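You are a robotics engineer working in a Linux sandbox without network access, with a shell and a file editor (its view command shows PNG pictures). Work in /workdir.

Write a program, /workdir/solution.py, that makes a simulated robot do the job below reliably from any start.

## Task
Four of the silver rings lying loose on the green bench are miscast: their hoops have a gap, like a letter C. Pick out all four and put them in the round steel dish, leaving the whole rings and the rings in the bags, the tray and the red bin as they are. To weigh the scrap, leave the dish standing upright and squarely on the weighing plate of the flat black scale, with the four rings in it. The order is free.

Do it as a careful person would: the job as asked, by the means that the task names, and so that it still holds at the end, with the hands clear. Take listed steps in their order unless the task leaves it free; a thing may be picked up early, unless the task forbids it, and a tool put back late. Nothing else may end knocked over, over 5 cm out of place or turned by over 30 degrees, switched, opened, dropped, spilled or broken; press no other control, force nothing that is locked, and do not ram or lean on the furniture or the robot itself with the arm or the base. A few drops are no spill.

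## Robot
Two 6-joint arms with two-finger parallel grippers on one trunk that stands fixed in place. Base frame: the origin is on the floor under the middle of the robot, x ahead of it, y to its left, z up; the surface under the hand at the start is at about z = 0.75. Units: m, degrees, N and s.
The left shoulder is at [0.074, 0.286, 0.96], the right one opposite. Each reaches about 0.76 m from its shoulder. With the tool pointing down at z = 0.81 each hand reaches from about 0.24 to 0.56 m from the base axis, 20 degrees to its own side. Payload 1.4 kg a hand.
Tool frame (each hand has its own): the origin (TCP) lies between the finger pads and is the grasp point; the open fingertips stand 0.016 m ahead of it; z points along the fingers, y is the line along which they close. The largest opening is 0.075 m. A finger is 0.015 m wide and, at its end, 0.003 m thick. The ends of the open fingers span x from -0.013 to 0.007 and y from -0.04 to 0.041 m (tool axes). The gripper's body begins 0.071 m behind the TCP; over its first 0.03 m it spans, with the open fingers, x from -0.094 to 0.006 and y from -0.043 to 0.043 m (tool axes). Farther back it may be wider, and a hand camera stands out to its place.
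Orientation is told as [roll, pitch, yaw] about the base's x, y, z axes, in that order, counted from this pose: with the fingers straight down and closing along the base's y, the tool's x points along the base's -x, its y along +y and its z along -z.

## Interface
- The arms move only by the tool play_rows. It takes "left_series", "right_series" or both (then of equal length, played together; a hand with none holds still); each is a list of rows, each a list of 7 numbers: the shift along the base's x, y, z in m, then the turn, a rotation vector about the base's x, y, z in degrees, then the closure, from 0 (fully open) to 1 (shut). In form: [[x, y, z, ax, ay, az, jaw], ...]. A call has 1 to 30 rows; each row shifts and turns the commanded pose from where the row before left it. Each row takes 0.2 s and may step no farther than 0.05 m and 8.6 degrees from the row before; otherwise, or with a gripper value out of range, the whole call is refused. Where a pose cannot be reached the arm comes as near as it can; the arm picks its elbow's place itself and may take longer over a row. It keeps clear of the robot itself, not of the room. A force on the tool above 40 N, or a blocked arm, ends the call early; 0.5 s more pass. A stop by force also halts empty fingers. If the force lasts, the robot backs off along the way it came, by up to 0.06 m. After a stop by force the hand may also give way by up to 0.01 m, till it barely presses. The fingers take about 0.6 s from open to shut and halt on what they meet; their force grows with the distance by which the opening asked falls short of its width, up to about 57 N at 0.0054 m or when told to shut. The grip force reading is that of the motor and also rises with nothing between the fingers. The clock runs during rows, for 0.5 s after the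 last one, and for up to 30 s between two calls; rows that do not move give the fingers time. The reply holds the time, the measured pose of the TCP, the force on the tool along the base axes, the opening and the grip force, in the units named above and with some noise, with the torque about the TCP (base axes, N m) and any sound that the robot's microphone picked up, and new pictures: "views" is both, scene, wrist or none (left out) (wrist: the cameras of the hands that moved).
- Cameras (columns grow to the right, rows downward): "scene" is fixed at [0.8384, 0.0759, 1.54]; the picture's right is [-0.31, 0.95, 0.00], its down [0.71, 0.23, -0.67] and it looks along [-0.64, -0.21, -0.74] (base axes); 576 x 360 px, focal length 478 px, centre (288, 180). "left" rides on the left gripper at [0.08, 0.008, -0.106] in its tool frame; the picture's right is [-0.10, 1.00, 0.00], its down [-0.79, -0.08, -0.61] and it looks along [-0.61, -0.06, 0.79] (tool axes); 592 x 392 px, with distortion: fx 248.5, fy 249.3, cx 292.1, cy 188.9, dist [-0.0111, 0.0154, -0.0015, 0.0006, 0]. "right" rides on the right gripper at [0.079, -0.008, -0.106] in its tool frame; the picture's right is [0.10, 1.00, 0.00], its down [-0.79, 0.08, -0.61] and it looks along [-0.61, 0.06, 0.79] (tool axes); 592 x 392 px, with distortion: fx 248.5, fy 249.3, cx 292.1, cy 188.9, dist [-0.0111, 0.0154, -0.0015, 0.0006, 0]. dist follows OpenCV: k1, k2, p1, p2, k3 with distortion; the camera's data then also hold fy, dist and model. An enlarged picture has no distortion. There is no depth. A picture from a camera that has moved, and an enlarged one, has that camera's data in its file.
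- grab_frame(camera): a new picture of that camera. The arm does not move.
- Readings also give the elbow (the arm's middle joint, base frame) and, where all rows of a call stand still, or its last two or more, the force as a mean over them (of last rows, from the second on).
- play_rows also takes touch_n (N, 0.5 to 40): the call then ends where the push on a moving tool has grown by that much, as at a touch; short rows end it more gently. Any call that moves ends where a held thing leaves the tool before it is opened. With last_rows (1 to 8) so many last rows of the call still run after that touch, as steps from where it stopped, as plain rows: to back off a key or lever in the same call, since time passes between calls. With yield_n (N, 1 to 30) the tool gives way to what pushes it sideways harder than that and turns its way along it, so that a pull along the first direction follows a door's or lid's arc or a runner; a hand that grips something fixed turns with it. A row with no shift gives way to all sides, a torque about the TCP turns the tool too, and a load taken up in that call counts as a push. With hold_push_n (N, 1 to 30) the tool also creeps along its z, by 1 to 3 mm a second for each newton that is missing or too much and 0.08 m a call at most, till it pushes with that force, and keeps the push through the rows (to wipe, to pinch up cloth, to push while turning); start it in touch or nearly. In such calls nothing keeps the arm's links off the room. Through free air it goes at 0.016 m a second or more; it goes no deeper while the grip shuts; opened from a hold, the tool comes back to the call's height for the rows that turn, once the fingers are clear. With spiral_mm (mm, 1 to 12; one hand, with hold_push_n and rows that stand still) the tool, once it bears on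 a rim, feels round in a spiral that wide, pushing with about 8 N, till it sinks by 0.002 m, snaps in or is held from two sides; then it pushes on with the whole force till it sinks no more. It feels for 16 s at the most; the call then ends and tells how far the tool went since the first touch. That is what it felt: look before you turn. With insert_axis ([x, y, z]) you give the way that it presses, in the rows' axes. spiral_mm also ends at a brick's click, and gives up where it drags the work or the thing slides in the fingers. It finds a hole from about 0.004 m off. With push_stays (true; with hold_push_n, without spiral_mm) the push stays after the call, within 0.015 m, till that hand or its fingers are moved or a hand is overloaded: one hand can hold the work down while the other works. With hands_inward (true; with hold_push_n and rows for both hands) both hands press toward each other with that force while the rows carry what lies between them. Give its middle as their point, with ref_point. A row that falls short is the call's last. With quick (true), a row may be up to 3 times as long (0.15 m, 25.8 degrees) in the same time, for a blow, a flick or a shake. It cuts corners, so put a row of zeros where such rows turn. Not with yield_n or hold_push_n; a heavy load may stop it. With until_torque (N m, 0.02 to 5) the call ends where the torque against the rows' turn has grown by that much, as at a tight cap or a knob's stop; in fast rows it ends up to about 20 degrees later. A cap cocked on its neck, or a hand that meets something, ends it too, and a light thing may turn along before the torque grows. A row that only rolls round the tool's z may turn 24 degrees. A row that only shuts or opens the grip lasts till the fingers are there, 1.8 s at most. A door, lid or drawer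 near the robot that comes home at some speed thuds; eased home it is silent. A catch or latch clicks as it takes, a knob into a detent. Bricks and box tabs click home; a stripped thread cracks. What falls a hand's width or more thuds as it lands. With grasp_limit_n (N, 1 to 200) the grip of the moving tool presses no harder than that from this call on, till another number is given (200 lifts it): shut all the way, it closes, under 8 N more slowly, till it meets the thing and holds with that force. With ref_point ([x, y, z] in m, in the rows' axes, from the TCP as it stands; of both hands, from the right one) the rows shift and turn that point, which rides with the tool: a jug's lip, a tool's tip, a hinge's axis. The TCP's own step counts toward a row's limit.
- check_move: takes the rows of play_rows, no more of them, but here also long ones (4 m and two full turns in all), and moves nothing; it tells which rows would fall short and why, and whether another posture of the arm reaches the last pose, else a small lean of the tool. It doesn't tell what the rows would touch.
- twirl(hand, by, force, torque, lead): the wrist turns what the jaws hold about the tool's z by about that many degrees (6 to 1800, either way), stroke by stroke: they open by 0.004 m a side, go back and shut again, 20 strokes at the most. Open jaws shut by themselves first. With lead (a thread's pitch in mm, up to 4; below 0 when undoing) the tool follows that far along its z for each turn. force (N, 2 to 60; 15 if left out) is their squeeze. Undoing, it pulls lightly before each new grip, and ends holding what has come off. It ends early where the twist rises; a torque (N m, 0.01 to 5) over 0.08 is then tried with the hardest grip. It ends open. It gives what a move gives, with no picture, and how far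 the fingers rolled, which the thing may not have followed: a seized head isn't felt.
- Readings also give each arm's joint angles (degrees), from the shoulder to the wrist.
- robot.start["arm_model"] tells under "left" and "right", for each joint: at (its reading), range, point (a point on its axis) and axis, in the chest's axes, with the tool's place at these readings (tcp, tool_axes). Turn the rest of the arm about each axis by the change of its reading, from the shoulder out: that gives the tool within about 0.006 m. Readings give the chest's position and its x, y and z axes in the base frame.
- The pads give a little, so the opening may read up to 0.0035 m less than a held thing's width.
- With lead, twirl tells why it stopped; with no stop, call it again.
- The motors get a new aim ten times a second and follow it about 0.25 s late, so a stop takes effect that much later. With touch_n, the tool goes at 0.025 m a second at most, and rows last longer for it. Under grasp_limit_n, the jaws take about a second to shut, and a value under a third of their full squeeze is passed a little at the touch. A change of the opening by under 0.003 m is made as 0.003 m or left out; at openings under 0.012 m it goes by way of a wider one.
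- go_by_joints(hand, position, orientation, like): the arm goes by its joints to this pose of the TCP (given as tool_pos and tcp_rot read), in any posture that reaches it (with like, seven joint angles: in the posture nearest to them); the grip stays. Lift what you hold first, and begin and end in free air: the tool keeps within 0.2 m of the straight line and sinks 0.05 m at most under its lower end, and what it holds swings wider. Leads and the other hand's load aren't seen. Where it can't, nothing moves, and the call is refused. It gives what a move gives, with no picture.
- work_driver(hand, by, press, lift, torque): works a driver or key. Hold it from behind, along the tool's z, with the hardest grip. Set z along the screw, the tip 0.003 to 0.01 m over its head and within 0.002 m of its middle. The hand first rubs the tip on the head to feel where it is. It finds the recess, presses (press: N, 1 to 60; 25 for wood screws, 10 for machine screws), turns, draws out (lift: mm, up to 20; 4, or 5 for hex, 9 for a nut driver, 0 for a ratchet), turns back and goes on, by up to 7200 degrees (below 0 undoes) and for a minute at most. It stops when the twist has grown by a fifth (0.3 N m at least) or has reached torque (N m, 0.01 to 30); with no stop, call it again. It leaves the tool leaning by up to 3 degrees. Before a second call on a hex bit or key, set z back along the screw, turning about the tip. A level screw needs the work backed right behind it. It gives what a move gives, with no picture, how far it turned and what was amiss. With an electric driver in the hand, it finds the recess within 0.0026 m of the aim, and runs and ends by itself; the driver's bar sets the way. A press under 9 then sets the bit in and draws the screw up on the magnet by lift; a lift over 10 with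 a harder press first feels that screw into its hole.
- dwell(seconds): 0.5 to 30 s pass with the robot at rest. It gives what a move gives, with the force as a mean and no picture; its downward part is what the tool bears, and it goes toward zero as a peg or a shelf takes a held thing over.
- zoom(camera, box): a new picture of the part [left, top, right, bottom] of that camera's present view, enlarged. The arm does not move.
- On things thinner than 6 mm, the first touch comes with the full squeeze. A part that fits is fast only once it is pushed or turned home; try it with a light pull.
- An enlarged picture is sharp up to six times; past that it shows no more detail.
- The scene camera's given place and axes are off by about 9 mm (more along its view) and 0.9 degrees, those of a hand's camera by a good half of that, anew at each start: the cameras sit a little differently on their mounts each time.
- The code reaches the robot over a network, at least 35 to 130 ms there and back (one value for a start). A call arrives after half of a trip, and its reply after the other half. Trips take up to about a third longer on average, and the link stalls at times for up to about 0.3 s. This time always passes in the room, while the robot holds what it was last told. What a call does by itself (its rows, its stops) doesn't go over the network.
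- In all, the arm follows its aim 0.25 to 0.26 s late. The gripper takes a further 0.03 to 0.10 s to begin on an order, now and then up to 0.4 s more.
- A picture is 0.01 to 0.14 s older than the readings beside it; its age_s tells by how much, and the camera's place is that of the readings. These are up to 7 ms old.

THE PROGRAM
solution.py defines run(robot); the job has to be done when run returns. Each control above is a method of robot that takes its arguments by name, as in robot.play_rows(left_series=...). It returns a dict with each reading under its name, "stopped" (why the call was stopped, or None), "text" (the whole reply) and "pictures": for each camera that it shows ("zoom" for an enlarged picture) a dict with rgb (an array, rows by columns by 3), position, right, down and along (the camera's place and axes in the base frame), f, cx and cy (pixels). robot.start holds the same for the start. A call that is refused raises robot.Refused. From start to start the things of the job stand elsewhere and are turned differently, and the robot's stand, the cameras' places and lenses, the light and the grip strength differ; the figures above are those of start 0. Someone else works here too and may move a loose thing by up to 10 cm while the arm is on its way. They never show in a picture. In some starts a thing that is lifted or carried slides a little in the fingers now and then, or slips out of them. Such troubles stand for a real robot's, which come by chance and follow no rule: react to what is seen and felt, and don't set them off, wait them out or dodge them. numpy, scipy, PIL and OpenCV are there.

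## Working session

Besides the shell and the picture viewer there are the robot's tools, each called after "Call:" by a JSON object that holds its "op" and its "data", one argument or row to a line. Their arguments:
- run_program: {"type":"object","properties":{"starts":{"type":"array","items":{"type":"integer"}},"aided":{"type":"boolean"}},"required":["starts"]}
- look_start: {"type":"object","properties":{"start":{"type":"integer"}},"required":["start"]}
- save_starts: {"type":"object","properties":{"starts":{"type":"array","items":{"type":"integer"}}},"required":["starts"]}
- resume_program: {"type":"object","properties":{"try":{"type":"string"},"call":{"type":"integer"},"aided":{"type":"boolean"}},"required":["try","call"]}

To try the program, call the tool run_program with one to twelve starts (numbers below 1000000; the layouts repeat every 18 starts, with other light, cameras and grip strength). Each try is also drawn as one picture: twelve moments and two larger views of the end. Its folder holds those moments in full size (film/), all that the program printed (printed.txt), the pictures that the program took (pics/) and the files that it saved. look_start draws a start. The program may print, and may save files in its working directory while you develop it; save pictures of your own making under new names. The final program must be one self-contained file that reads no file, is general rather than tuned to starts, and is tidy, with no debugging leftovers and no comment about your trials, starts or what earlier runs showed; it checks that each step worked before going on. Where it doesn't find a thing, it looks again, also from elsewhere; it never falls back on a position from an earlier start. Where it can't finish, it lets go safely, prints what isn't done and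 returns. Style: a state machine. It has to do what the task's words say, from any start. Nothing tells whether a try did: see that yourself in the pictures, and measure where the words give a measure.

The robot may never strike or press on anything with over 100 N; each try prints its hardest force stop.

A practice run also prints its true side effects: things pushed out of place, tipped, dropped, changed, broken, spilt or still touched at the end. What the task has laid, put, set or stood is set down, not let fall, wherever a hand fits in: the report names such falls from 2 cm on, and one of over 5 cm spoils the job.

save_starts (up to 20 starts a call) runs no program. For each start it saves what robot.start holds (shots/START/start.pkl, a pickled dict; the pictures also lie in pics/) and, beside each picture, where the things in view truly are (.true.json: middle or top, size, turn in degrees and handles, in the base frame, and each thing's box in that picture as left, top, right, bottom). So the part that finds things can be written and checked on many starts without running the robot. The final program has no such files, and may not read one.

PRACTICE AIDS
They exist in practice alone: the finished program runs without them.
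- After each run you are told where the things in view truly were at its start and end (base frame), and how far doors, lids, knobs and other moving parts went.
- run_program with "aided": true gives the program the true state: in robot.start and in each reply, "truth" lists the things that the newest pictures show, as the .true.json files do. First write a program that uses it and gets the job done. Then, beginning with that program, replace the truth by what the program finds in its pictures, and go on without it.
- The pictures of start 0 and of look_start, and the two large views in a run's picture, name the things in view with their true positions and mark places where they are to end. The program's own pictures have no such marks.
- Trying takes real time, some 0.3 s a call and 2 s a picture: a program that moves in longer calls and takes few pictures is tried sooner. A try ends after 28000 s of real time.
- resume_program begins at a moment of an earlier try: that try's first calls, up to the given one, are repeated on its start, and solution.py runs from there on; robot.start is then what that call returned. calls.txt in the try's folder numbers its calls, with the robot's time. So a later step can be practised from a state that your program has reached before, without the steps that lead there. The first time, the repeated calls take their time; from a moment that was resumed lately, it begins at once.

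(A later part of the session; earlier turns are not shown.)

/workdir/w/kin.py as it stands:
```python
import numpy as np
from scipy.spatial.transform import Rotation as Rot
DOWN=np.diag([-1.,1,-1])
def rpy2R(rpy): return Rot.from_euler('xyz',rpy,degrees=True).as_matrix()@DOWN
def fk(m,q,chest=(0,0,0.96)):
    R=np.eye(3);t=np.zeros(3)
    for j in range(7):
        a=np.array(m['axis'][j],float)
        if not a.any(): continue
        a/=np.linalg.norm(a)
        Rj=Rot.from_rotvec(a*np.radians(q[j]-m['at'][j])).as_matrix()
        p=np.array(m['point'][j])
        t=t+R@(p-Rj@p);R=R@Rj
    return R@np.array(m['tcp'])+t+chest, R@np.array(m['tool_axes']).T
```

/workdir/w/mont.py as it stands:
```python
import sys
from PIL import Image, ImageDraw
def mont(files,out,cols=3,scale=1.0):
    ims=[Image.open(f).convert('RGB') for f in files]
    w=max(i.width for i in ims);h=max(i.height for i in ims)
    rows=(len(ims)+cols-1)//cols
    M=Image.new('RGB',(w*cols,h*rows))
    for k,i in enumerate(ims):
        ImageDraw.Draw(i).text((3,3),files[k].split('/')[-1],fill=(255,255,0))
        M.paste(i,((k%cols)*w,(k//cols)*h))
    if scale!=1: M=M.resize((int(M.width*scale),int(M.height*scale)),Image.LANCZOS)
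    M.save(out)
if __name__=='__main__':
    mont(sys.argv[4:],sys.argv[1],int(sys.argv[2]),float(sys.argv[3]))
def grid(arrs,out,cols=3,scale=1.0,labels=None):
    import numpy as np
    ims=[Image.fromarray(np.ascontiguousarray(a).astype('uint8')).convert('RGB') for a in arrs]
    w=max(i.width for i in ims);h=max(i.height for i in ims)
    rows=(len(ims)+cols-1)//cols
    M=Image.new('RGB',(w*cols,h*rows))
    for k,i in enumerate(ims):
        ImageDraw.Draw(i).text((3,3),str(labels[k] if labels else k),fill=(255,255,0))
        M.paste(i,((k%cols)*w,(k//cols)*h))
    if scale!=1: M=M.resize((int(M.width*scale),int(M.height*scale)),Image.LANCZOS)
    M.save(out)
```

View /workdir/w/a.png

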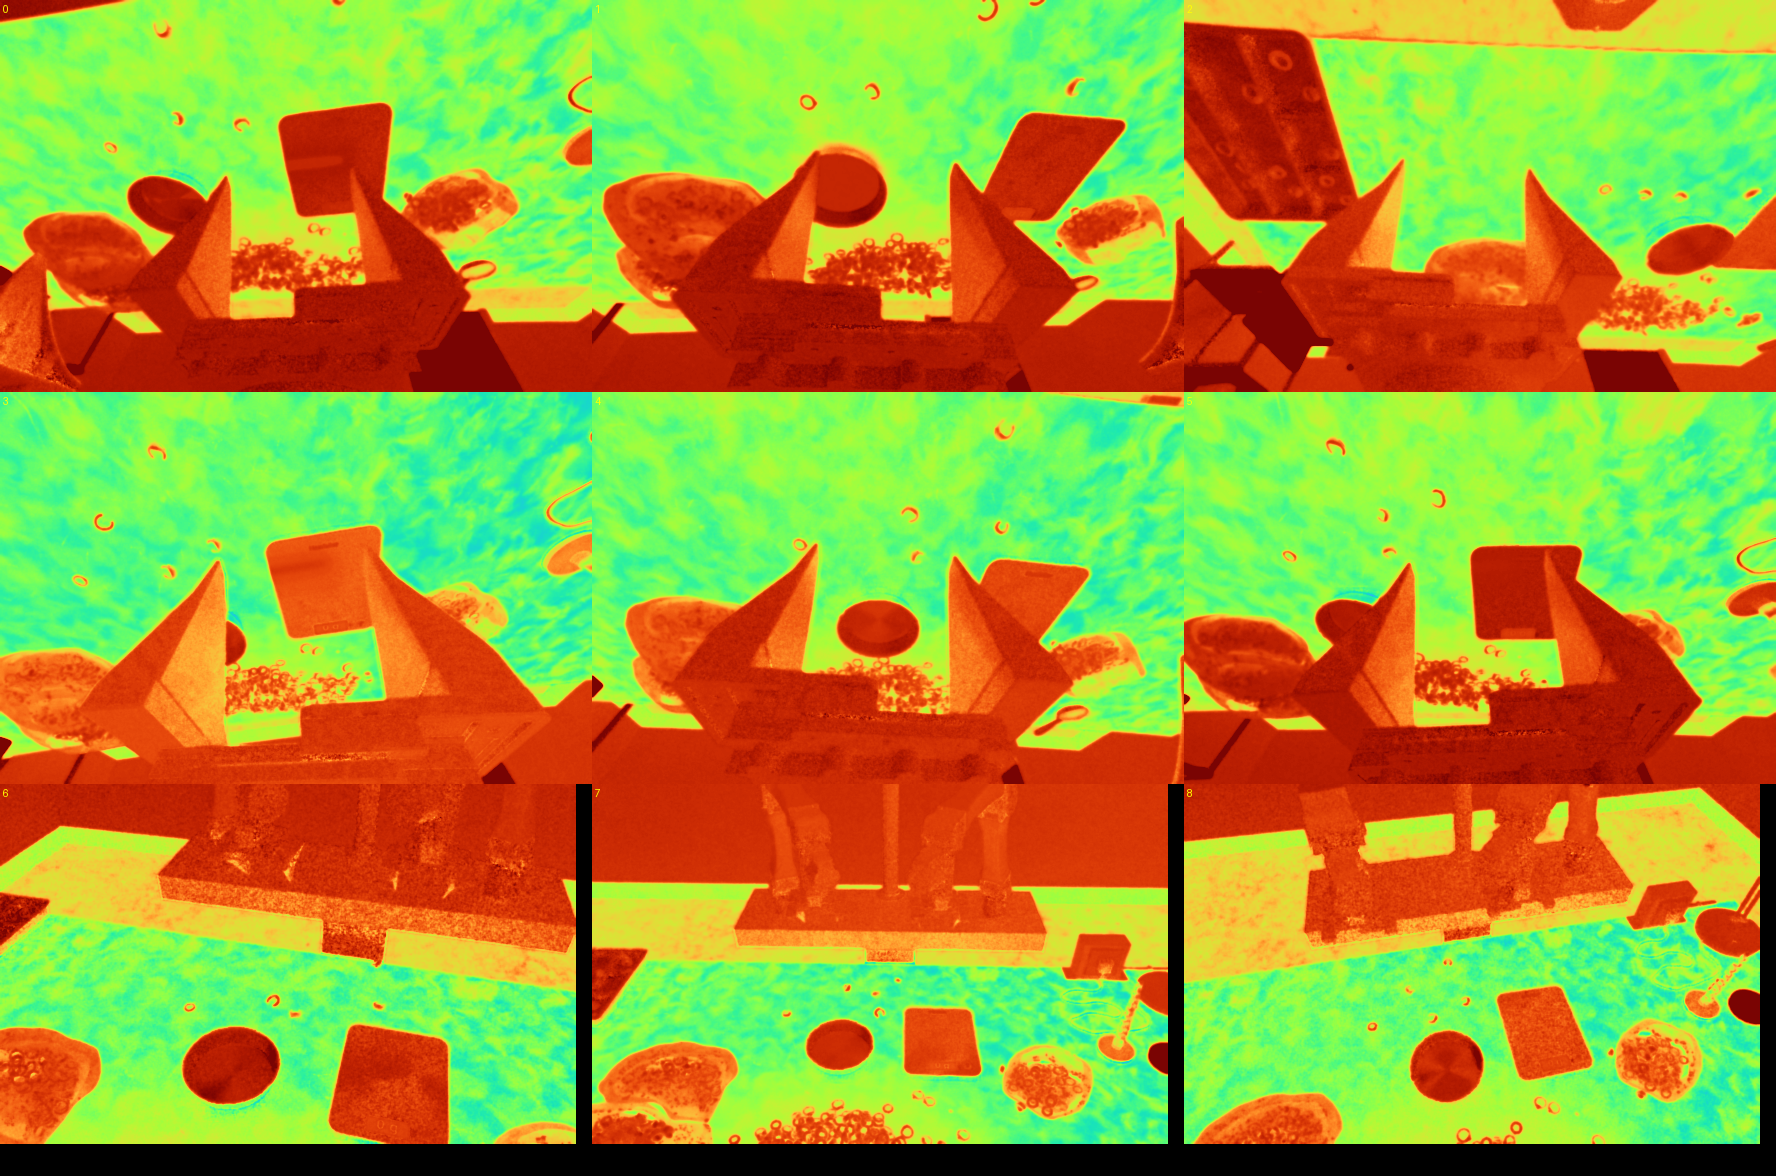

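```bash
cd /workdir/w; cat > vis.py <<'EOF'
import numpy as np, cv2
from scipy.optimize import least_squares
from scipy.spatial.transform import Rotation as Rot
from scipy import ndimage
BENCH_Z=0.75
RIM_R=0.0745; RIM_Z=0.7915
SC=np.array([0.11,0.085]); SC_R=0.018; SC_Z=0.768; SC_Z0=0.753
def greyness(rgb,s=0.6):
    im=cv2.GaussianBlur(rgb.astype(np.float32),(0,0),s)
    return (im[...,0]+4)/(np.maximum(im[...,1],im[...,2])+4)
class View:
    def __init__(s,p):
        s.rgb=p['rgb'];s.pos=np.array(p['position'],float)
        s.R=Rot.from_matrix(np.stack([p['right'],p['down'],p['along']],1)).as_matrix()
        s.K=np.array([[p['f'],0,p['cx']-.5],[0,p.get('fy',p['f']),p['cy']-.5],[0,0,1]])
        s.dist=np.array(p.get('dist',np.zeros(5)),float)
        s.g=greyness(s.rgb)
    def project(s,X):
        X=np.asarray(X,float);d=(X-s.pos)@s.R
        z=np.maximum(d[...,2],1e-3);x=d[...,0]/z;y=d[...,1]/z
        k1,k2,p1,p2,k3=s.dist;r=np.minimum(x*x+y*y,4);q=1+r*(k1+r*(k2+r*k3))
        return np.stack([(x*q+2*p1*x*y+p2*(r+2*x*x))*s.K[0,0]+s.K[0,2],(y*q+p1*(r+2*y*y)+2*p2*x*y)*s.K[1,1]+s.K[1,2]],-1)
    def rays(s,uv):
        n=cv2.undistortPoints(np.asarray(uv,float).reshape(-1,1,2),s.K,s.dist)[:,0]
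        return np.c_[n,np.ones(len(n))]
    def ground(s,uv,z): return hit(s.pos,s.R,s.rays(uv),z)
    def sample(s,im,uv,fill=np.nan):
        return cv2.remap(im,uv[...,0].astype('f4'),uv[...,1].astype('f4'),cv2.INTER_LINEAR,borderMode=cv2.BORDER_CONSTANT,borderValue=(fill,)*3)
def hit(pos,R,rays,z):
    d=rays@R.T
    return pos[:2]+d[:,:2]*((z-pos[2])/np.minimum(d[:,2],-1e-3))[:,None]
def rot2(a): return np.array([[np.cos(a),-np.sin(a)],[np.sin(a),np.cos(a)]])
def scale_sdf(P,pose,SC=SC,r=SC_R):
    q=np.abs((P-pose[:2])@rot2(pose[2]))-SC+r
    return np.linalg.norm(np.maximum(q,0),axis=-1)+np.minimum(q.max(-1),0)-r
def contour_px(v,lo=None):
    g=v.g
    bench=np.median(g[g<0.62]); top=np.median(g[g>0.75])
    t=(bench+top)/2
    cs,_=cv2.findContours((g>t).astype('u1'),cv2.RETR_LIST,cv2.CHAIN_APPROX_NONE)
    P=np.concatenate([c[:,0] for c in cs if len(c)>60]).astype(float)
    h,w=g.shape
    P=P[(P[:,0]>2)&(P[:,0]<w-3)&(P[:,1]>2)&(P[:,1]<h-3)]
    gx=cv2.Sobel(g,cv2.CV_32F,1,0)/8;gy=cv2.Sobel(g,cv2.CV_32F,0,1)/8
    i=P.astype(int);G=np.c_[gx[i[:,1],i[:,0]],gy[i[:,1],i[:,0]]]
    n2=(G**2).sum(1)+1e-6
    step=np.clip((t-g[i[:,1],i[:,0]])/np.sqrt(n2),-1,1)
    N=G/np.sqrt(n2)[:,None]
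    return P+N*step[:,None],N
EOF
cat > geom.py <<'EOF'
import pickle,json
from vis import *
np.set_printoptions(precision=4,suppress=True,linewidth=150)
D=[]
for i in range(18):
  s=pickle.load(open(f'../shots/{i}/start.pkl','rb'))
  for c in ('scene','left','right'):
    v=View(s['pictures'][c]);T=json.load(open(f'../shots/{i}/pics/000_{c}.true.json'))['things']
    X=np.array([t['centre'] for t in T if 'ring' in t['name'] and 'box' in t and min(t['box'])>0 and t['box'][2]<574]);U=np.array([[(t['box'][0]+t['box'][2])/2-.5,(t['box'][1]+t['box'][3])/2-.5] for t in T if 'ring' in t['name'] and 'box' in t and min(t['box'])>0 and t['box'][2]<574])
    if len(X)<8: continue
    p0,R0=v.pos.copy(),v.R.copy()
    def f(q):
        v.pos=p0+q[3:];v.R=Rot.from_rotvec(q[:3]).as_matrix()@R0
        return np.r_[(v.project(X)-U).ravel()/.3,q[3:]/.01,q[:3]/.05]
    f(least_squares(f,np.zeros(6),loss='soft_l1').x)
    P,N=contour_px(v);ray=v.rays(P)
    d=[t for t in T if 'dish' in t['name']];sc=[t for t in T if t['name']=='bench scale']
    if d:
        c0=np.array(d[0]['centre'][:2]);G=hit(v.pos,v.R,ray,.792);m=abs(np.linalg.norm(G-c0,axis=1)-.075)<.006
        if m.sum()>150 and c=='scene':
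            r=least_squares(lambda q:(np.linalg.norm(hit(v.pos,v.R,ray[m],q[1])-c0,axis=1)-q[0])*1000,[.075,.79],loss='cauchy')
            print(i,c,'dish',r.x,np.median(abs(r.fun)).round(2),m.sum())
    if sc:
        ps=np.r_[sc[0]['centre'][:2],0]
        def sd(q,ray): return np.minimum(scale_sdf(hit(v.pos,v.R,ray,q[3]),ps,q[:2],q[2]),scale_sdf(hit(v.pos,v.R,ray,q[4]),ps,q[:2],q[2]))*1000
        q0=np.array([.11,.085,.018,.768,.753]);m=abs(sd(q0,ray))<6
        if m.sum()>200 and c=='scene':
            r=least_squares(lambda q:np.r_[sd(q,ray[m]),(q[3]-.768)*1e5],q0,loss='cauchy')
            print(i,c,'          scale',r.x,np.median(abs(r.fun)).round(2),m.sum())
EOF
python3 geom.py
```

```text
0 scene dish [0.0768 0.7916] 0.42 195
0 scene           scale [0.1103 0.0847 0.0208 0.768  0.7682] 0.31 264
2 scene dish [0.0775 0.7883] 0.49 239
2 scene           scale [0.1077 0.0835 0.0181 0.768  0.7537] 0.36 393
6 scene dish [0.0764 0.792 ] 0.59 225
6 scene           scale [0.1083 0.0843 0.0214 0.768  0.7605] 0.26 270
9 scene dish [0.0772 0.7915] 0.62 222
9 scene           scale [0.1056 0.0821 0.013  0.768  0.754 ] 0.49 241
10 scene dish [0.077  0.7903] 0.77 216
10 scene           scale [0.1081 0.0825 0.018  0.768  0.759 ] 0.27 276
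12 scene dish [0.0775 0.7912] 0.74 207
12 scene           scale [0.1071 0.0822 0.0184 0.768  0.7566] 0.58 292
15 scene dish [0.0768 0.7928] 0.46 235
16 scene dish [0.0776 0.7884] 0.56 229
16 scene           scale [0.1081 0.0847 0.0204 0.768  0.7516] 0.36 367
17 scene dish [0.076  0.7915] 0.38 229
17 scene           scale [0.1068 0.0831 0.0189 0.768  0.7547] 0.21 264
```

```bash
cd /workdir/w; sed -i 's/^RIM_R=.*/RIM_R=0.076; RIM_Z=0.792/; s/^SC=.*/SC=np.array([0.108,0.0835]); SC_R=0.019; SC_Z=0.768; SC_Z0=0.756/' vis.py; cat >> vis.py <<'EOF'
def ring_blobs(v,res=0.0007,box=(0.1,0.62,-0.45,0.35)):
    xs=np.arange(box[0],box[1],res);ys=np.arange(box[2],box[3],res)
    X=np.stack(np.broadcast_arrays(xs[:,None],ys[None],0.756),-1)
    g=v.sample(v.g,v.project(X),1.0)
    small=cv2.resize(np.clip(g*200,0,255).astype('u1'),None,fx=.25,fy=.25,interpolation=cv2.INTER_AREA)
    bg=cv2.resize(cv2.medianBlur(small,21),g.shape[::-1])/200
    bg=np.minimum(bg,0.6)
    m=(g-bg>0.11).astype('u1')
    m=cv2.morphologyEx(m,cv2.MORPH_CLOSE,np.ones((7,7)))
    out=[]
    for c in cv2.findContours(m,cv2.RETR_LIST,cv2.CHAIN_APPROX_NONE)[0]:
        (a,b),r=cv2.minEnclosingCircle(c)
        if 0.006<r*res<0.018 and cv2.contourArea(c,True)<0: out.append([xs[0]+b*res,ys[0]+a*res,r*res])
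    return np.array(out).reshape(-1,3)
EOF
cat > cal.py <<'EOF'
import pickle,json,sys
from vis import *
from kin import *
np.set_printoptions(precision=1,suppress=True,linewidth=170)
L=pickle.load(open(sys.argv[1],'rb'));h='right'
T=L[0]['truth'];m=L[0]['arm_model'][h]
rings=np.array([t['centre'][:2] for t in T if t['name'].startswith('miscast')]+[t['centre'][:2] for t in T if t['name']=='slim ring' and t['yaw']==90])
dish=np.array([t for t in T if 'dish' in t['name']][0]['centre'][:2]);sc=np.r_[[t for t in T if t['name']=='bench scale'][0]['centre'][:2],0]
O=[]
for r in L:
    if h not in r['pictures']: continue
    v=View(r['pictures'][h]);q=np.array(r[h+'_joint angles'])
    p,R=fk(m,q);pr=np.array(r[h+'_tool_pos']);Rr=rpy2R(r[h+'_tcp_rot'])
    P,N=contour_px(v);P=P[::3]
    B=ring_blobs(v)
    O.append(dict(v=v,q=q,ray=v.rays(P),rr=v.rays(v.project(np.c_[B[:,:2],np.full(len(B),.756)])) if len(B) else np.zeros((0,3)),p=pr,R=Rr,r=r))
    if len(O)%6==1: print('fk-read',(p-pr)*1000,Rot.from_matrix(R@Rr.T).as_rotvec(degrees=True),'mount',Rr.T@(v.pos-pr)*1000)
def axes(q):
    R=np.eye(3);t=np.zeros(3);A=[];Pp=[]
    for j in (0,1,3,4,5,6):
        a=np.array(m['axis'][j],float);a/=np.linalg.norm(a);p=np.array(m['point'][j])
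        A.append(R@a);Pp.append(R@p+t+[0,0,.96])
        Rj=Rot.from_rotvec(a*np.radians(q[j]-m['at'][j])).as_matrix();t=t+R@(p-Rj@p);R=R@Rj
    return np.array(A),np.array(Pp)
for o in O: o['A'],o['P']=axes(o['q'])
def pose(o,x):
    dq=np.radians(x[:6]).copy()
    if len(x)>12:
        A,P=o['A'],o['P'];mp=[(P[1]+P[2])/2,(P[2]+P[3])/2,P[4],(P[5]+o['p'])/2];ms=[1,1,.7,.9]
        for k,j in enumerate((1,2,3,4)):
            tau=sum(ms[i]*np.cross(mp[i]-P[j],[0,0,-9.8])@A[j] for i in range(min(j-1,3),4))
            dq[j]+=np.radians(x[12+k])*tau
    pos=o['v'].pos+o['R']@x[6:9]/1000;R=o['R']@Rot.from_rotvec(x[9:12],degrees=True).as_matrix()@o['R'].T@o['v'].R;tcp=o['p']
    for j in range(5,-1,-1):
        Rj=Rot.from_rotvec(o['A'][j]*dq[j]).as_matrix();pos=Rj@(pos-o['P'][j])+o['P'][j];R=Rj@R;tcp=Rj@(tcp-o['P'][j])+o['P'][j]
    return pos,R,tcp
def res(o,pos,R,sel=None):
    ray=o['ray']
    a=np.linalg.norm(hit(pos,R,ray if sel is None else ray[sel[0]],RIM_Z)-dish,axis=1)-RIM_R
    r2=ray if sel is None else ray[sel[1]]
    b=np.minimum(scale_sdf(hit(pos,R,r2,SC_Z),sc),scale_sdf(hit(pos,R,r2,SC_Z0),sc))
    G=hit(pos,R,o['rr'] if sel is None else o['rr'][sel[2]],.756);d=G[:,None]-rings
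    c=d[np.arange(len(G)),np.linalg.norm(d,axis=2).argmin(1)] if len(G) else np.zeros((0,2))
    return a*1000,b*1000,c*1000
def select(o,pos,R,g):
    a,b,c=res(o,pos,R);return abs(a)<g,abs(b)<g,np.linalg.norm(c,axis=1)<max(g*1.5,8)
for n in (12,16):
  x=np.zeros(n);sig=np.r_[[2]*6,[4]*3,[.5]*3,[.5]*4][:n]
  for g in (25,15,8,4,3):
    S=[select(o,*pose(o,x)[:2],g) for o in O]
    def f(x):
        out=[x/sig*2]
        for o,s in zip(O,S):
            a,b,c=res(o,*pose(o,x)[:2],s);out+=[a*(g<20),b*(g<20),c.ravel()*2]
        return np.concatenate(out)
    x=least_squares(f,x,loss='cauchy',f_scale=g/3).x
  print('x',x[:6],x[6:9],x[9:12],x[12:]*10)
  for o in O:
    pos,R,tcp=pose(o,x);s=select(o,pos,R,6);a,b,c=res(o,pos,R,s)
    def f(y):
        a,b,c=res(o,pos+y[3:]/1000,Rot.from_rotvec(y[:3],degrees=True).as_matrix()@R,s);return np.r_[a,b,c.ravel()*2,y[:3],y[3:]/3]
    y=least_squares(f,np.zeros(6),loss='cauchy').x
    if n==16: print(o['p']*100,'tcp err',(tcp-o['p'])*1000,'n',len(a),len(b),len(c),'ring res',c.mean(0) if len(c) else '','extra',y)
EOF
python3 cal.py ../runs/003_start11/log.pkl; python3 cal.py ../runs/003_start1/log.pkl
```

```text
fk-read [ 0.  -0.2  0.1] [0. 0. 0.] mount [  80.6   -8.2 -106.3]
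fk-read [ 0.   0.1 -0. ] [-0. -0. -0.] mount [  80.6   -7.9 -105.8]
fk-read [-0.  -0.1  0.2] [-0.  0. -0.] mount [  80.5   -7.8 -105.8]
fk-read [ 0.2 -0.3 -0.5] [-0.1  0.1 -0. ] mount [  80.3   -8.  -105.9]
fk-read [0.3 0.1 0. ] [ 0.1 -0.1  0.1] mount [  80.4   -8.3 -105.8]
x [-0.4  0.8  1.   1.1 -1.2 -3.5] [ -7.6  -4.  -12.2] [ 1.7 -0.7  0. ] []
x [-0.8  5.6 -4.5  3.3 -1.  -3.9] [ -0.6  -6.3 -10.8] [ 1.3 -2.9  0.1] [ -2.4   5.1 -11.4 -79. ]
[ 30.  -14.4  98.3] tcp err [-4.4 -4.  -8.4] n 44 77 5 ring res [-0.8 -0.4] extra [ 0.7 -0.2  0.4  0.4 -6.  -3. ]
[ 29.9 -14.8  99.7] tcp err [-3.9 -3.7 -8. ] n 59 68 5 ring res [-0.3 -2. ] extra [ 0.4  0.8  0.4  5.3 -2.5  3.5]
[ 30.2 -15.   92.6] tcp err [-6.  -5.  -8.3] n 73 86 5 ring res [-0.6 -1.7] extra [ 0.6  0.   0.5  1.1 -3.5 -0.8]
[ 30.1 -14.9  84.1] tcp err [-7.2 -5.5 -8. ] n 30 83 4 ring res [-0.6 -0.3] extra [ -1.   -1.2  -0.7 -11.9   4.2   2.8]
[ 30.  -14.9  79.9] tcp err [-7.  -5.5 -7.8] n 28 55 3 ring res [-0.8  0.2] extra [-0.  -0.2 -0.6  0.5  3.1 -2.2]
[ 29.9 -13.4  79.8] tcp err [-7.  -5.7 -7.9] n 33 80 3 ring res [-1.8  1.4] extra [-0.  -0.3 -0.6  1.4  0.1 -1.8]
[ 29.9 -14.9  79.6] tcp err [-7.  -5.5 -7.5] n 22 45 3 ring res [-0.1  0.4] extra [ 0.   0.5  0.1  6.6 -1.1  0.5]
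[ 32.  -14.9  80.4] tcp err [-7.2 -5.7 -8.8] n 35 66 3 ring res [-0.7 -2.1] extra [-0.1 -0.3 -0.4  0.7  4.8 -2.4]
[ 29.9 -15.4  79.6] tcp err [-7.  -5.4 -7.4] n 18 49 2 ring res [-0.1  1.8] extra [ 0.1  0.2  0.2  8.2 -0.2 -1.8]
[ 30.  -15.   85.7] tcp err [-7.1 -5.6 -7.8] n 32 69 4 ring res [-2.   0.5] extra [-0.2 -0.2  0.1 -1.6 -0.5  1. ]
[ 30.1 -14.9  86.6] tcp err [-4.  -7.8 -8.7] n 68 7 2 ring res [-2.2  6.9] extra [-1.2  0.3 -0.7  1.  -0.5  1.3]
[ 30.  -15.   85.7] tcp err [-9.5 -2.3 -7.5] n 32 21 0 ring res  extra [ 0.2  0.1  0.4  5.6  0.8 -0.3]
[ 30.  -15.   86.2] tcp err [-7.  -5.6 -3.4] n 27 34 3 ring res [-3.5  0. ] extra [-0.  -0.4 -0.1 -0.8 -0.6  0.8]
[ 30.  -15.   85.9] tcp err [ -6.8  -5.1 -11.6] n 53 57 3 ring res [-0.3 -1.3] extra [ 0.2 -0.2 -0.4  0.5  2.4 -3.4]
[24.8 -5.  86.1] tcp err [-6.3 -7.2 -9.1] n 46 63 5 ring res [-4.   2.1] extra [ 0.2  0.2  0.3 -0.5 -4.3  2.2]
[25.3  5.  86.2] tcp err [ -5.6  -9.3 -10.5] n 97 56 4 ring res [-3.7 -0.7] extra [ 0.5 -0.1  0.6 -0.7 -6.3  0.1]
[25.2  5.  86.1] tcp err [ -5.1  -9.7 -10.4] n 99 44 3 ring res [-3.1  1. ] extra [ 0.1 -0.   0.8 -1.9 -8.1 -0.6]
[34.9 -0.  86.1] tcp err [ -5.  -10.2 -10.7] n 113 69 2 ring res [-1.5  1.4] extra [-0.5  0.   0.1  0.2 -0.3 -0.4]
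[ 39.9 -10.1  85.2] tcp err [ -7.9  -7.8 -10. ] n 141 101 3 ring res [-0.8 -2. ] extra [-0.1  0.1 -0.2  1.1  2.2 -0.8]
[ 40.1 -25.1  86.2] tcp err [-8.3 -5.3 -9.8] n 98 35 2 ring res [ 0.7 -5.6] extra [-0.5  0.6 -1.  -0.6  9.7  2.5]
[ 30.  -25.   86.3] tcp err [-7.5 -4.  -6.7] n 35 54 4 ring res [0.5 0.1] extra [-0.7 -0.8 -0.8 -7.5  5.3  0.1]
[ 30.  -25.   94.7] tcp err [-5.7 -3.6 -6.9] n 58 65 5 ring res [-0.6 -0.5] extra [ 0.2  0.   0.4  2.6 -1.5 -2. ]
[39.9  5.2 90.7] tcp err [ -4.3  -7.7 -18.1] n 83 174 1 ring res [-1.2 -1.1] extra [ 0.1 -0.   0.3  0.6 -0.7 -0.8]
[32.6  5.1 97.5] tcp err [ -4.1  -7.5 -12.7] n 98 121 3 ring res [-1.2 -1. ] extra [ 0.3 -0.  -0.2  0.3 -1.2 -0. ]
[ 30.  -15.1  99.8] tcp err [-3.9 -4.1 -7.8] n 58 78 5 ring res [ 0.4 -2. ] extra [ 0.9  0.3  0.3  2.1 -5.9 -1.3]
fk-read [-0.  -0.2  0.2] [-0. -0. -0.] mount [  78.7   -8.6 -105.9]
fk-read [-0.4 -0.3 -0.1] [-0.  0. -0.] mount [  78.6   -8.6 -105.9]
fk-read [ 0.1  0.2 -0.2] [-0.  0.  0.] mount [  78.3   -8.4 -106.2]
fk-read [-0.2  0.1 -0.1] [ 0.   0.1 -0. ] mount [  78.6   -8.6 -106. ]
fk-read [ 0.1 -0.1  0.1] [-0.  -0.1 -0. ] mount [  78.6   -8.5 -105.9]
x [-0.6  1.5  0.7 -2.1  0.7  4.9] [  7.6  -1.7 -11.6] [-0.3 -0.5  0. ] []
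x [ 0.1  3.8  1.2 -0.3  0.3  5.5] [  8.2 -13.  -14.4] [-1.3  0.2 -0. ] [-1.1 -6.6  4.8 56.9]
[ 30.7 -12.8  98.3] tcp err [11.3  8.2 -7.2] n 64 79 3 ring res [-1.  -2.5] extra [ 0.2 -0.2  0.3 -0.6 -1.7 -1.6]
[ 30.  -14.8  99.8] tcp err [11.7  8.  -6.8] n 42 88 4 ring res [-0.5 -3.4] extra [  1.   -0.2   1.1   2.6 -12.8  -4.6]
[ 30.1 -15.   92.6] tcp err [10.5  7.4 -6.8] n 36 93 3 ring res [-0.5 -2.1] extra [ 0.3 -0.4  0.8 -1.2 -5.7 -2.1]
[ 30.  -15.1  84. ] tcp err [ 6.6  5.3 -9.3] n 12 78 1 ring res [-4.5 -4.3] extra [-0.3 -0.4  0.3  0.1 -2.3 -1.4]
[ 29.8 -15.1  80. ] tcp err [  3.8   3.8 -10.5] n 0 70 0 ring res  extra [  0.7  -1.4   0.    4.7   3.2 -12.9]
[ 30.  -13.1  79.7] tcp err [  3.8   3.9 -11. ] n 0 84 0 ring res  extra [  0.8  -1.2   0.1   6.8   2.2 -12.4]
[ 29.9 -14.9  79.7] tcp err [  3.5   3.6 -10.9] n 0 68 0 ring res  extra [ -0.3  -1.6  -0.3   6.5  10.5 -13.3]
[ 32.  -14.9  80.5] tcp err [  4.6   4.3 -10.6] n 4 73 0 ring res  extra [ 0.2 -0.9  0.7  5.8  0.2 -8.3]
[ 30.  -15.3  79.7] tcp err [  3.4   3.7 -10.8] n 0 68 0 ring res  extra [  0.2  -1.4   0.1   7.8   4.1 -12.9]
[ 29.6 -14.9  85.7] tcp err [ 7.7  5.9 -8.6] n 29 66 1 ring res [-5.5 -0.4] extra [-1.1 -1.   0.1 -0.8  0.3 -1.7]
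[ 30.3 -15.   86.4] tcp err [ 4.2  7.5 -8.2] n 27 12 4 ring res [-1.2 -2.3] extra [-1.3 -0.7 -0.4 -2.8 10.7 -1.3]
[ 29.9 -14.9  85.8] tcp err [10.9  3.  -8.8] n 59 0 3 ring res [-2.9 -0.4] extra [ 0.6  0.1 -0.3  3.6 -1.2 -0. ]
[ 30.1 -15.   86.3] tcp err [  6.6   5.4 -11.6] n 6 60 0 ring res  extra [ 0.1 -0.8 -0.2  0.8 -0.4 -9.4]
[ 30.1 -14.9  85.8] tcp err [ 8.5  6.3 -5.7] n 15 70 3 ring res [-4.9 -5.4] extra [ -0.2  -1.5  -0.5  -2.    5.8 -10.3]
[25.1 -5.3 86.2] tcp err [ 7.6  8.1 -9.2] n 0 47 4 ring res [0.8 0.2] extra [ 0.1 -0.2  0.1  0.9 -1.2 -2.2]
[24.9  4.9 85.9] tcp err [  7.1   9.1 -10.7] n 10 26 2 ring res [1.3 0.6] extra [ 0.1  0.2 -0.6  0.9  1.5  0.5]
[24.9  5.2 86.2] tcp err [  1.5   9.2 -10.4] n 19 49 2 ring res [ 6.4 -1.3] extra [ 0.4  0.  -0.4 -0.9 -0.6 -0.9]
[35.1  0.  86.1] tcp err [  5.2   8.1 -10.7] n 63 78 3 ring res [ 1.1 -3.8] extra [-0.8 -0.2  0.1 -2.7  3.1 -2. ]
[ 39.9 -10.   85.3] tcp err [  7.6   6.  -10.9] n 31 107 4 ring res [-2.2 -2.9] extra [ 0.7 -0.5  0.4 -0.1 -8.7 -3.3]
[ 40.1 -25.2  86. ] tcp err [ 8.1  4.4 -9.8] n 50 3 3 ring res [-4.1 -3.2] extra [-0.3 -1.1  0.   1.3  6.6 -4.8]
[ 29.8 -25.   86.2] tcp err [ 7.7  4.4 -7.1] n 22 33 2 ring res [-5.  -2.4] extra [-0.7 -1.4  0.7  6.8  0.1 -9.2]
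[ 29.9 -25.   94.7] tcp err [11.5  5.  -5.3] n 36 53 4 ring res [-4.1 -0.1] extra [-0.1 -1.2  0.4 -0.6  0.4 -6.4]
[39.9  5.1 90.9] tcp err [ 9.   8.9 -6.5] n 88 156 2 ring res [-2.  -2.2] extra [-0.3  0.5  0.   1.6  2.   2.7]
[32.2  5.1 97.9] tcp err [  7.6   8.8 -10.3] n 38 105 4 ring res [-0.8 -2. ] extra [-1.  -1.3 -0.6 -6.3 10.2 -7.4]
[ 30.2 -14.8  99.6] tcp err [11.6  8.1 -6.8] n 41 89 4 ring res [-2.  -1.6] extra [  0.9  -0.4   1.    3.2 -13.   -5.7]
```

```bash
cd /workdir/w; cat > tex.py <<'EOF'
import pickle,json,sys,time
from vis import *
from kin import *
from mont import grid
np.set_printoptions(precision=1,suppress=True,linewidth=170)
RES=0.0015
XS=np.arange(0.08,0.75,RES);YS=np.arange(-0.55,0.5,RES)
GRID=np.stack(np.broadcast_arrays(XS[:,None],YS[None],0.75),-1)
def texture(v):
    uv=v.project(GRID)
    if not hasattr(v,'tx'):
        im=v.rgb.astype('f4')+4
        v.tx=np.log(im[...,0]/np.maximum(im[...,1],im[...,2]));v.tx=cv2.GaussianBlur(v.tx,(0,0),.7)
        b=np.median(v.g[v.g<0.62])
        v.ok=cv2.erode(((v.g<b+0.11)&(v.rgb.max(2)>35)).astype('f4'),np.ones((7,7)))
    ok=(v.sample(v.ok,uv,0)>.99).astype('f4')
    d=GRID-v.pos;ok*=(-d[...,2]/np.linalg.norm(d,axis=2)>.4)
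    t=v.sample(v.tx,uv,0)*ok
    bl=lambda s:cv2.GaussianBlur(t,(0,0),s)/(cv2.GaussianBlur(ok,(0,0),s)+1e-4)
    return (bl(1.2)-bl(8))*ok,ok
def locate(v,ref,refok,searches=(30,8,4)):
    p0,R0=v.pos.copy(),v.R.copy();x=np.zeros(6);H=16
    for S in searches:
        t,ok=texture(v);A=[];B=[];C=[]
        for i in range(H+S,len(XS)-H-S,H):
            for j in range(H+S,len(YS)-H-S,H):
                if ok[i-H:i+H+1,j-H:j+H+1].mean()<.8 or refok[i-H:i+H+1,j-H:j+H+1].mean()<.7: continue
                c=cv2.matchTemplate(ref[i-H-S:i+H+S+1,j-H-S:j+H+S+1],t[i-H:i+H+1,j-H:j+H+1],cv2.TM_CCOEFF_NORMED)
                a,b=np.unravel_index(c.argmax(),c.shape)
                if c[a,b]<.45 or min(a,b)==0 or max(a,b)==2*S: continue
                da=(c[a+1,b]-c[a-1,b])/2/(2*c[a,b]-c[a+1,b]-c[a-1,b]);db=(c[a,b+1]-c[a,b-1])/2/(2*c[a,b]-c[a,b+1]-c[a,b-1])
                A.append(GRID[i,j]);B.append(GRID[i,j,:2]+RES*np.array([a+da-S,b+db-S]));C.append(c[a,b])
        if len(A)<8: return None
        ray=v.rays(v.project(np.array(A)));B=np.array(B)
        def f(x): return np.r_[(hit(p0+x[3:]/1000,Rot.from_rotvec(x[:3],degrees=True).as_matrix()@R0,ray,.75)-B).ravel()*1000,x[:3]/3,x[3:]/10]
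        for fs in ((10,3,1) if S>10 else (.7,)): r=least_squares(f,x,loss='cauchy',f_scale=fs);x=r.x
        v.pos=p0+x[3:]/1000;v.R=Rot.from_rotvec(x[:3],degrees=True).as_matrix()@R0
    return x,len(A),np.median(C),np.median(abs(r.fun))
def true_scene(start):
    s=pickle.load(open(f'../shots/{start}/start.pkl','rb'));v=View(s['pictures']['scene'])
    T=[t for t in json.load(open(f'../shots/{start}/pics/000_scene.true.json'))['things'] if 'ring' in t['name'] and 'box' in t and min(t['box'])>0 and t['box'][2]<574]
    X=np.array([t['centre'] for t in T]);U=np.array([[(t['box'][0]+t['box'][2])/2-.5,(t['box'][1]+t['box'][3])/2-.5] for t in T])
    TT=json.load(open(f'../shots/{start}/pics/000_scene.true.json'))['things']
    dish=np.array([t for t in TT if 'dish' in t['name']][0]['centre'][:2]);sc=np.r_[[t for t in TT if t['name']=='bench scale'][0]['centre'][:2],0]
    P,N=contour_px(v);ray=v.rays(P);p0,R0=v.pos.copy(),v.R.copy();q=np.zeros(6)
    def e():
        return np.linalg.norm(hit(v.pos,v.R,ray,RIM_Z)-dish,axis=1)-RIM_R,np.minimum(scale_sdf(hit(v.pos,v.R,ray,SC_Z),sc),scale_sdf(hit(v.pos,v.R,ray,SC_Z0),sc))
    def f(q,m=None):
        v.pos=p0+q[3:];v.R=Rot.from_rotvec(q[:3]).as_matrix()@R0
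        out=[(v.project(X)-U).ravel()/.3,q[3:]/.009,q[:3]/.015]
        if m: a,b=e();out+=[a[m[0]]*200,b[m[1]]*200]
        return np.concatenate(out)
    q=least_squares(f,q,loss='soft_l1').x;f(q);a,b=e();m=(abs(a)<.005,abs(b)<.005)
    f(least_squares(f,q,loss='soft_l1',args=(m,)).x)
    return v
if __name__=='__main__':
  for run,st in (('003_start11',11),('003_start1',1)):
    L=pickle.load(open(f'../runs/{run}/log.pkl','rb'));h='right'
    sv=true_scene(st);ref,refok=texture(sv);out=[]
    for r in L:
        if h not in r['pictures']: continue
        v=View(r['pictures'][h]);p0,R0=v.pos.copy(),v.R.copy();t0=time.time()
        o=locate(v,ref,refok)
        if o is None: print('none');continue
        tcp=v.pos+v.R@R0.T@(np.array(r[h+'_tool_pos'])-p0)
        print(np.array(r[h+'_tool_pos'])*100,o[0],'tcp',(tcp-r[h+'_tool_pos'])*1000,o[1],'%.2f %.2f %.1fs'%(o[2],o[3],time.time()-t0))
        out.append((r[h+'_joint angles'],r[h+'_tool_pos'],r[h+'_tcp_rot'],p0,R0,v.pos,v.R))
        if len(out)==4: T=texture(v)[0]
    pickle.dump((L[0]['arm_model'],out),open(f'tex_{st}.pkl','wb'))
  grid([np.clip(128+a*1200,0,255) for a in (ref,T)],'a.png',2)
EOF
python3 tex.py
```

```text
[ 30.  -14.4  98.3] [ -1.7   1.7   2.7   2.6 -14.5   6.7] tcp [ -0.9 -13.9   4.1] 185 0.93 0.33 1.0s
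[ 29.9 -14.8  99.7] [ -1.6   1.9   2.8   3.6 -13.1   7.6] tcp [ -0.4 -12.3   4.8] 172 0.93 0.35 0.8s
[ 30.2 -15.   92.6] [ -1.6   1.9   2.8   2.8 -14.4   7.4] tcp [ -1.  -13.5   4.6] 145 0.92 0.32 0.7s
[ 30.1 -14.9  84.1] [ -1.7   1.8   2.7   3.6 -14.8   7.3] tcp [ -0.1 -14.1   4.5] 94 0.91 0.33 0.6s
[ 30.  -14.9  79.9] [ -1.6   1.8   2.8   4.3 -15.    7.9] tcp [  0.5 -14.2   5.1] 68 0.87 0.44 0.5s
[ 29.9 -13.4  79.8] [ -1.7   1.7   2.6   5.4 -15.9   7.2] tcp [  1.7 -15.5   4.7] 69 0.88 0.37 0.5s
[ 29.9 -14.9  79.6] [ -1.6   1.7   2.8   4.  -14.7   6.9] tcp [  0.4 -13.9   4.4] 67 0.87 0.39 0.4s
[ 32.  -14.9  80.4] [ -1.6   1.9   2.8   4.  -13.9   7.6] tcp [  0.1 -12.9   4.7] 68 0.88 0.43 0.5s
[ 29.9 -15.4  79.6] [ -1.6   1.9   2.6   5.3 -15.9   7.4] tcp [  1.3 -15.3   4.6] 68 0.89 0.42 0.5s
[ 30.  -15.   85.7] [ -1.7   1.9   2.6   4.8 -15.3   7. ] tcp [  0.9 -14.8   4.2] 101 0.91 0.32 0.6s
[ 30.1 -14.9  86.6] [ -1.9   1.5   2.5  12.3 -14.    7.6] tcp [  7.1 -15.1   4.2] 112 0.93 0.40 0.7s
[ 30.  -15.   85.7] [ -1.5   2.1   2.9  -3.8 -10.6   5.4] tcp [-5.6 -9.9  4. ] 93 0.92 0.31 0.6s
[ 30.  -15.   86.2] [ -0.9   1.9   2.4   7.1 -13.8   9.8] tcp [  3.3 -13.4   8.1] 108 0.92 0.39 0.6s
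[ 30.  -15.   85.9] [ -2.4   1.6   2.7   1.7 -15.6   3.6] tcp [ -1.8 -14.4  -0.2] 101 0.92 0.32 0.6s
[24.8 -5.  86.1] [ -2.7   1.    2.6   5.6 -16.6   4.2] tcp [  3.3 -17.9   2.3] 131 0.93 0.32 0.7s
[25.3  5.  86.2] [ -3.    0.8   2.5   7.  -16.6   2.9] tcp [  5.3 -18.7   1.5] 114 0.94 0.22 0.6s
[25.2  5.  86.1] [ -3.1   0.8   2.5   8.6 -16.7   3.3] tcp [  6.3 -19.3   1.2] 106 0.93 0.24 0.6s
[34.9 -0.  86.1] [ -2.5   1.2   2.6   9.2 -14.9   6.4] tcp [  5.4 -16.4   3.4] 87 0.93 0.26 0.5s
[ 39.9 -10.1  85.2] [ -1.7   2.1   2.8   4.7 -14.4   7.3] tcp [  0.3 -13.9   4.3] 65 0.88 0.42 0.5s
[ 40.1 -25.1  86.2] [ -0.6   2.2   2.6   3.  -11.5   7.9] tcp [-1.5 -9.1  4.9] 95 0.90 0.40 0.6s
[ 30.  -25.   86.3] [ -0.7   2.1   2.5   3.1 -13.5   7.4] tcp [ -1.2 -11.4   4.4] 100 0.93 0.31 0.6s
[ 30.  -25.   94.7] [ -0.7   2.    2.6   3.2 -13.3   7.1] tcp [ -1.1 -11.    4.2] 151 0.92 0.36 0.8s
[39.9  5.2 90.7] [ -3.    1.2   2.7   4.6 -19.9   0.4] tcp [  1.4 -19.2  -3.5] 51 0.90 0.40 0.4s
[32.6  5.1 97.5] [ -2.8   1.1   2.5   5.9 -16.1   3.1] tcp [  3.3 -17.2   0.8] 111 0.92 0.31 0.6s
[ 30.  -15.1  99.8] [ -1.5   2.    2.7   3.1 -13.5   7.7] tcp [ -0.9 -12.9   4.9] 166 0.93 0.33 0.8s
[ 30.7 -12.8  98.3] [ 0.3 -1.2 -6.1 -4.2 11.2 -1.8] tcp [-1.4  3.3 -0.1] 290 0.90 0.35 1.3s
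[ 30.  -14.8  99.8] [ 0.4 -1.2 -6.  -4.4 11.6 -2. ] tcp [-1.7  4.  -0.3] 295 0.90 0.39 1.3s
[ 30.1 -15.   92.6] [ 0.5 -1.2 -6.1 -4.4 11.  -1.6] tcp [-1.7  3.3  0.1] 231 0.90 0.37 1.1s
[ 30.  -15.1  84. ] [ 0.3 -1.3 -6.1 -4.  10.9 -1.5] tcp [-1.1  2.9  0.4] 152 0.88 0.39 0.8s
[ 29.8 -15.1  80. ] [ 0.3 -1.3 -6.2 -3.8 10.1 -1.3] tcp [-0.9  2.   0.6] 109 0.89 0.42 0.6s
[ 30.  -13.1  79.7] [ 0.2 -1.3 -6.4 -3.   9.7 -1. ] tcp [-0.1  1.3  0.8] 96 0.89 0.37 0.6s
[ 29.9 -14.9  79.7] [ 0.2 -1.3 -6.1 -4.  10.3 -1.6] tcp [-1.1  2.3  0.2] 104 0.89 0.39 0.6s
[ 32.  -14.9  80.5] [ 0.4 -1.3 -6.1 -4.  10.1 -1.1] tcp [-1.1  2.2  0.7] 107 0.88 0.40 0.6s
[ 30.  -15.3  79.7] [ 0.2 -1.4 -6.3 -3.6  9.3 -1.8] tcp [-0.5  1.   0.2] 104 0.89 0.39 0.6s
[ 29.6 -14.9  85.7] [ 0.3 -1.2 -6.3 -3.5 10.3 -1.5] tcp [-0.8  2.   0.2] 170 0.89 0.36 0.9s
[ 30.3 -15.   86.4] [  0.6  -1.3  -6.4 -12.1   6.7  -1.9] tcp [-3.5  1.   0. ] 182 0.89 0.40 1.0s
[ 29.9 -14.9  85.8] [ 0.2 -1.1 -5.9  4.   8.3 -0.7] tcp [1.2 2.  0.3] 130 0.87 0.39 0.7s
[ 30.1 -15.   86.3] [-0.7 -2.2 -6.3 -2.8 10.2 -4.4] tcp [ 0.6  2.6 -2.1] 177 0.89 0.34 0.9s
[ 30.1 -14.9  85.8] [ 1.5 -0.6 -5.8 -5.1 10.4  0.2] tcp [-2.5  2.4  1.6] 157 0.88 0.36 0.8s
[25.1 -5.3 86.2] [ 0.2 -1.2 -6.2 -3.5 10.2 -3. ] tcp [-0.8  1.8 -1.3] 175 0.90 0.36 0.9s
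[24.9  4.9 85.9] [-0.  -1.  -6.2 -2.4 10.1 -4. ] tcp [-0.   1.5 -2.5] 181 0.91 0.32 0.9s
[24.9  5.2 86.2] [  0.3  -1.2  -6.4 -12.4   5.8  -5.4] tcp [-3.2  0.7 -4. ] 87 0.90 0.40 0.6s
[35.1  0.  86.1] [ 0.2 -1.2 -6.2 -7.9  9.  -3.2] tcp [-2.1  1.5 -1.5] 154 0.91 0.32 0.8s
[ 39.9 -10.   85.3] [-0.  -0.9 -6.  -2.2  9.9 -1.5] tcp [-0.1  1.6 -0.3] 98 0.88 0.33 0.6s
[ 40.1 -25.2  86. ] [ 0.4 -1.5 -6.1 -4.4  9.4 -1.7] tcp [-1.2  1.6  0.4] 141 0.89 0.37 0.8s
[ 29.8 -25.   86.2] [ 0.4 -1.4 -6.2 -4.   9.6 -1.5] tcp [-0.8  1.7  0.5] 192 0.90 0.39 1.0s
[ 29.9 -25.   94.7] [ 0.4 -1.5 -6.2 -4.  10.  -2.5] tcp [-0.6  2.1 -0.3] 256 0.89 0.40 1.2s
[39.9  5.1 90.9] [ 1.4  0.6 -5.8 -3.4  9.   1.2] tcp [-1.3  0.5  0.9] 81 0.92 0.27 0.5s
[32.2  5.1 97.9] [ 0.3 -0.5 -6.2 -2.8 12.5 -2.3] tcp [-0.6  3.8 -1.4] 249 0.91 0.36 1.2s
[ 30.2 -14.8  99.6] [ 0.4 -1.3 -6.1 -3.6 11.1 -2.2] tcp [-0.9  3.3 -0.4] 286 0.90 0.39 1.3s
```

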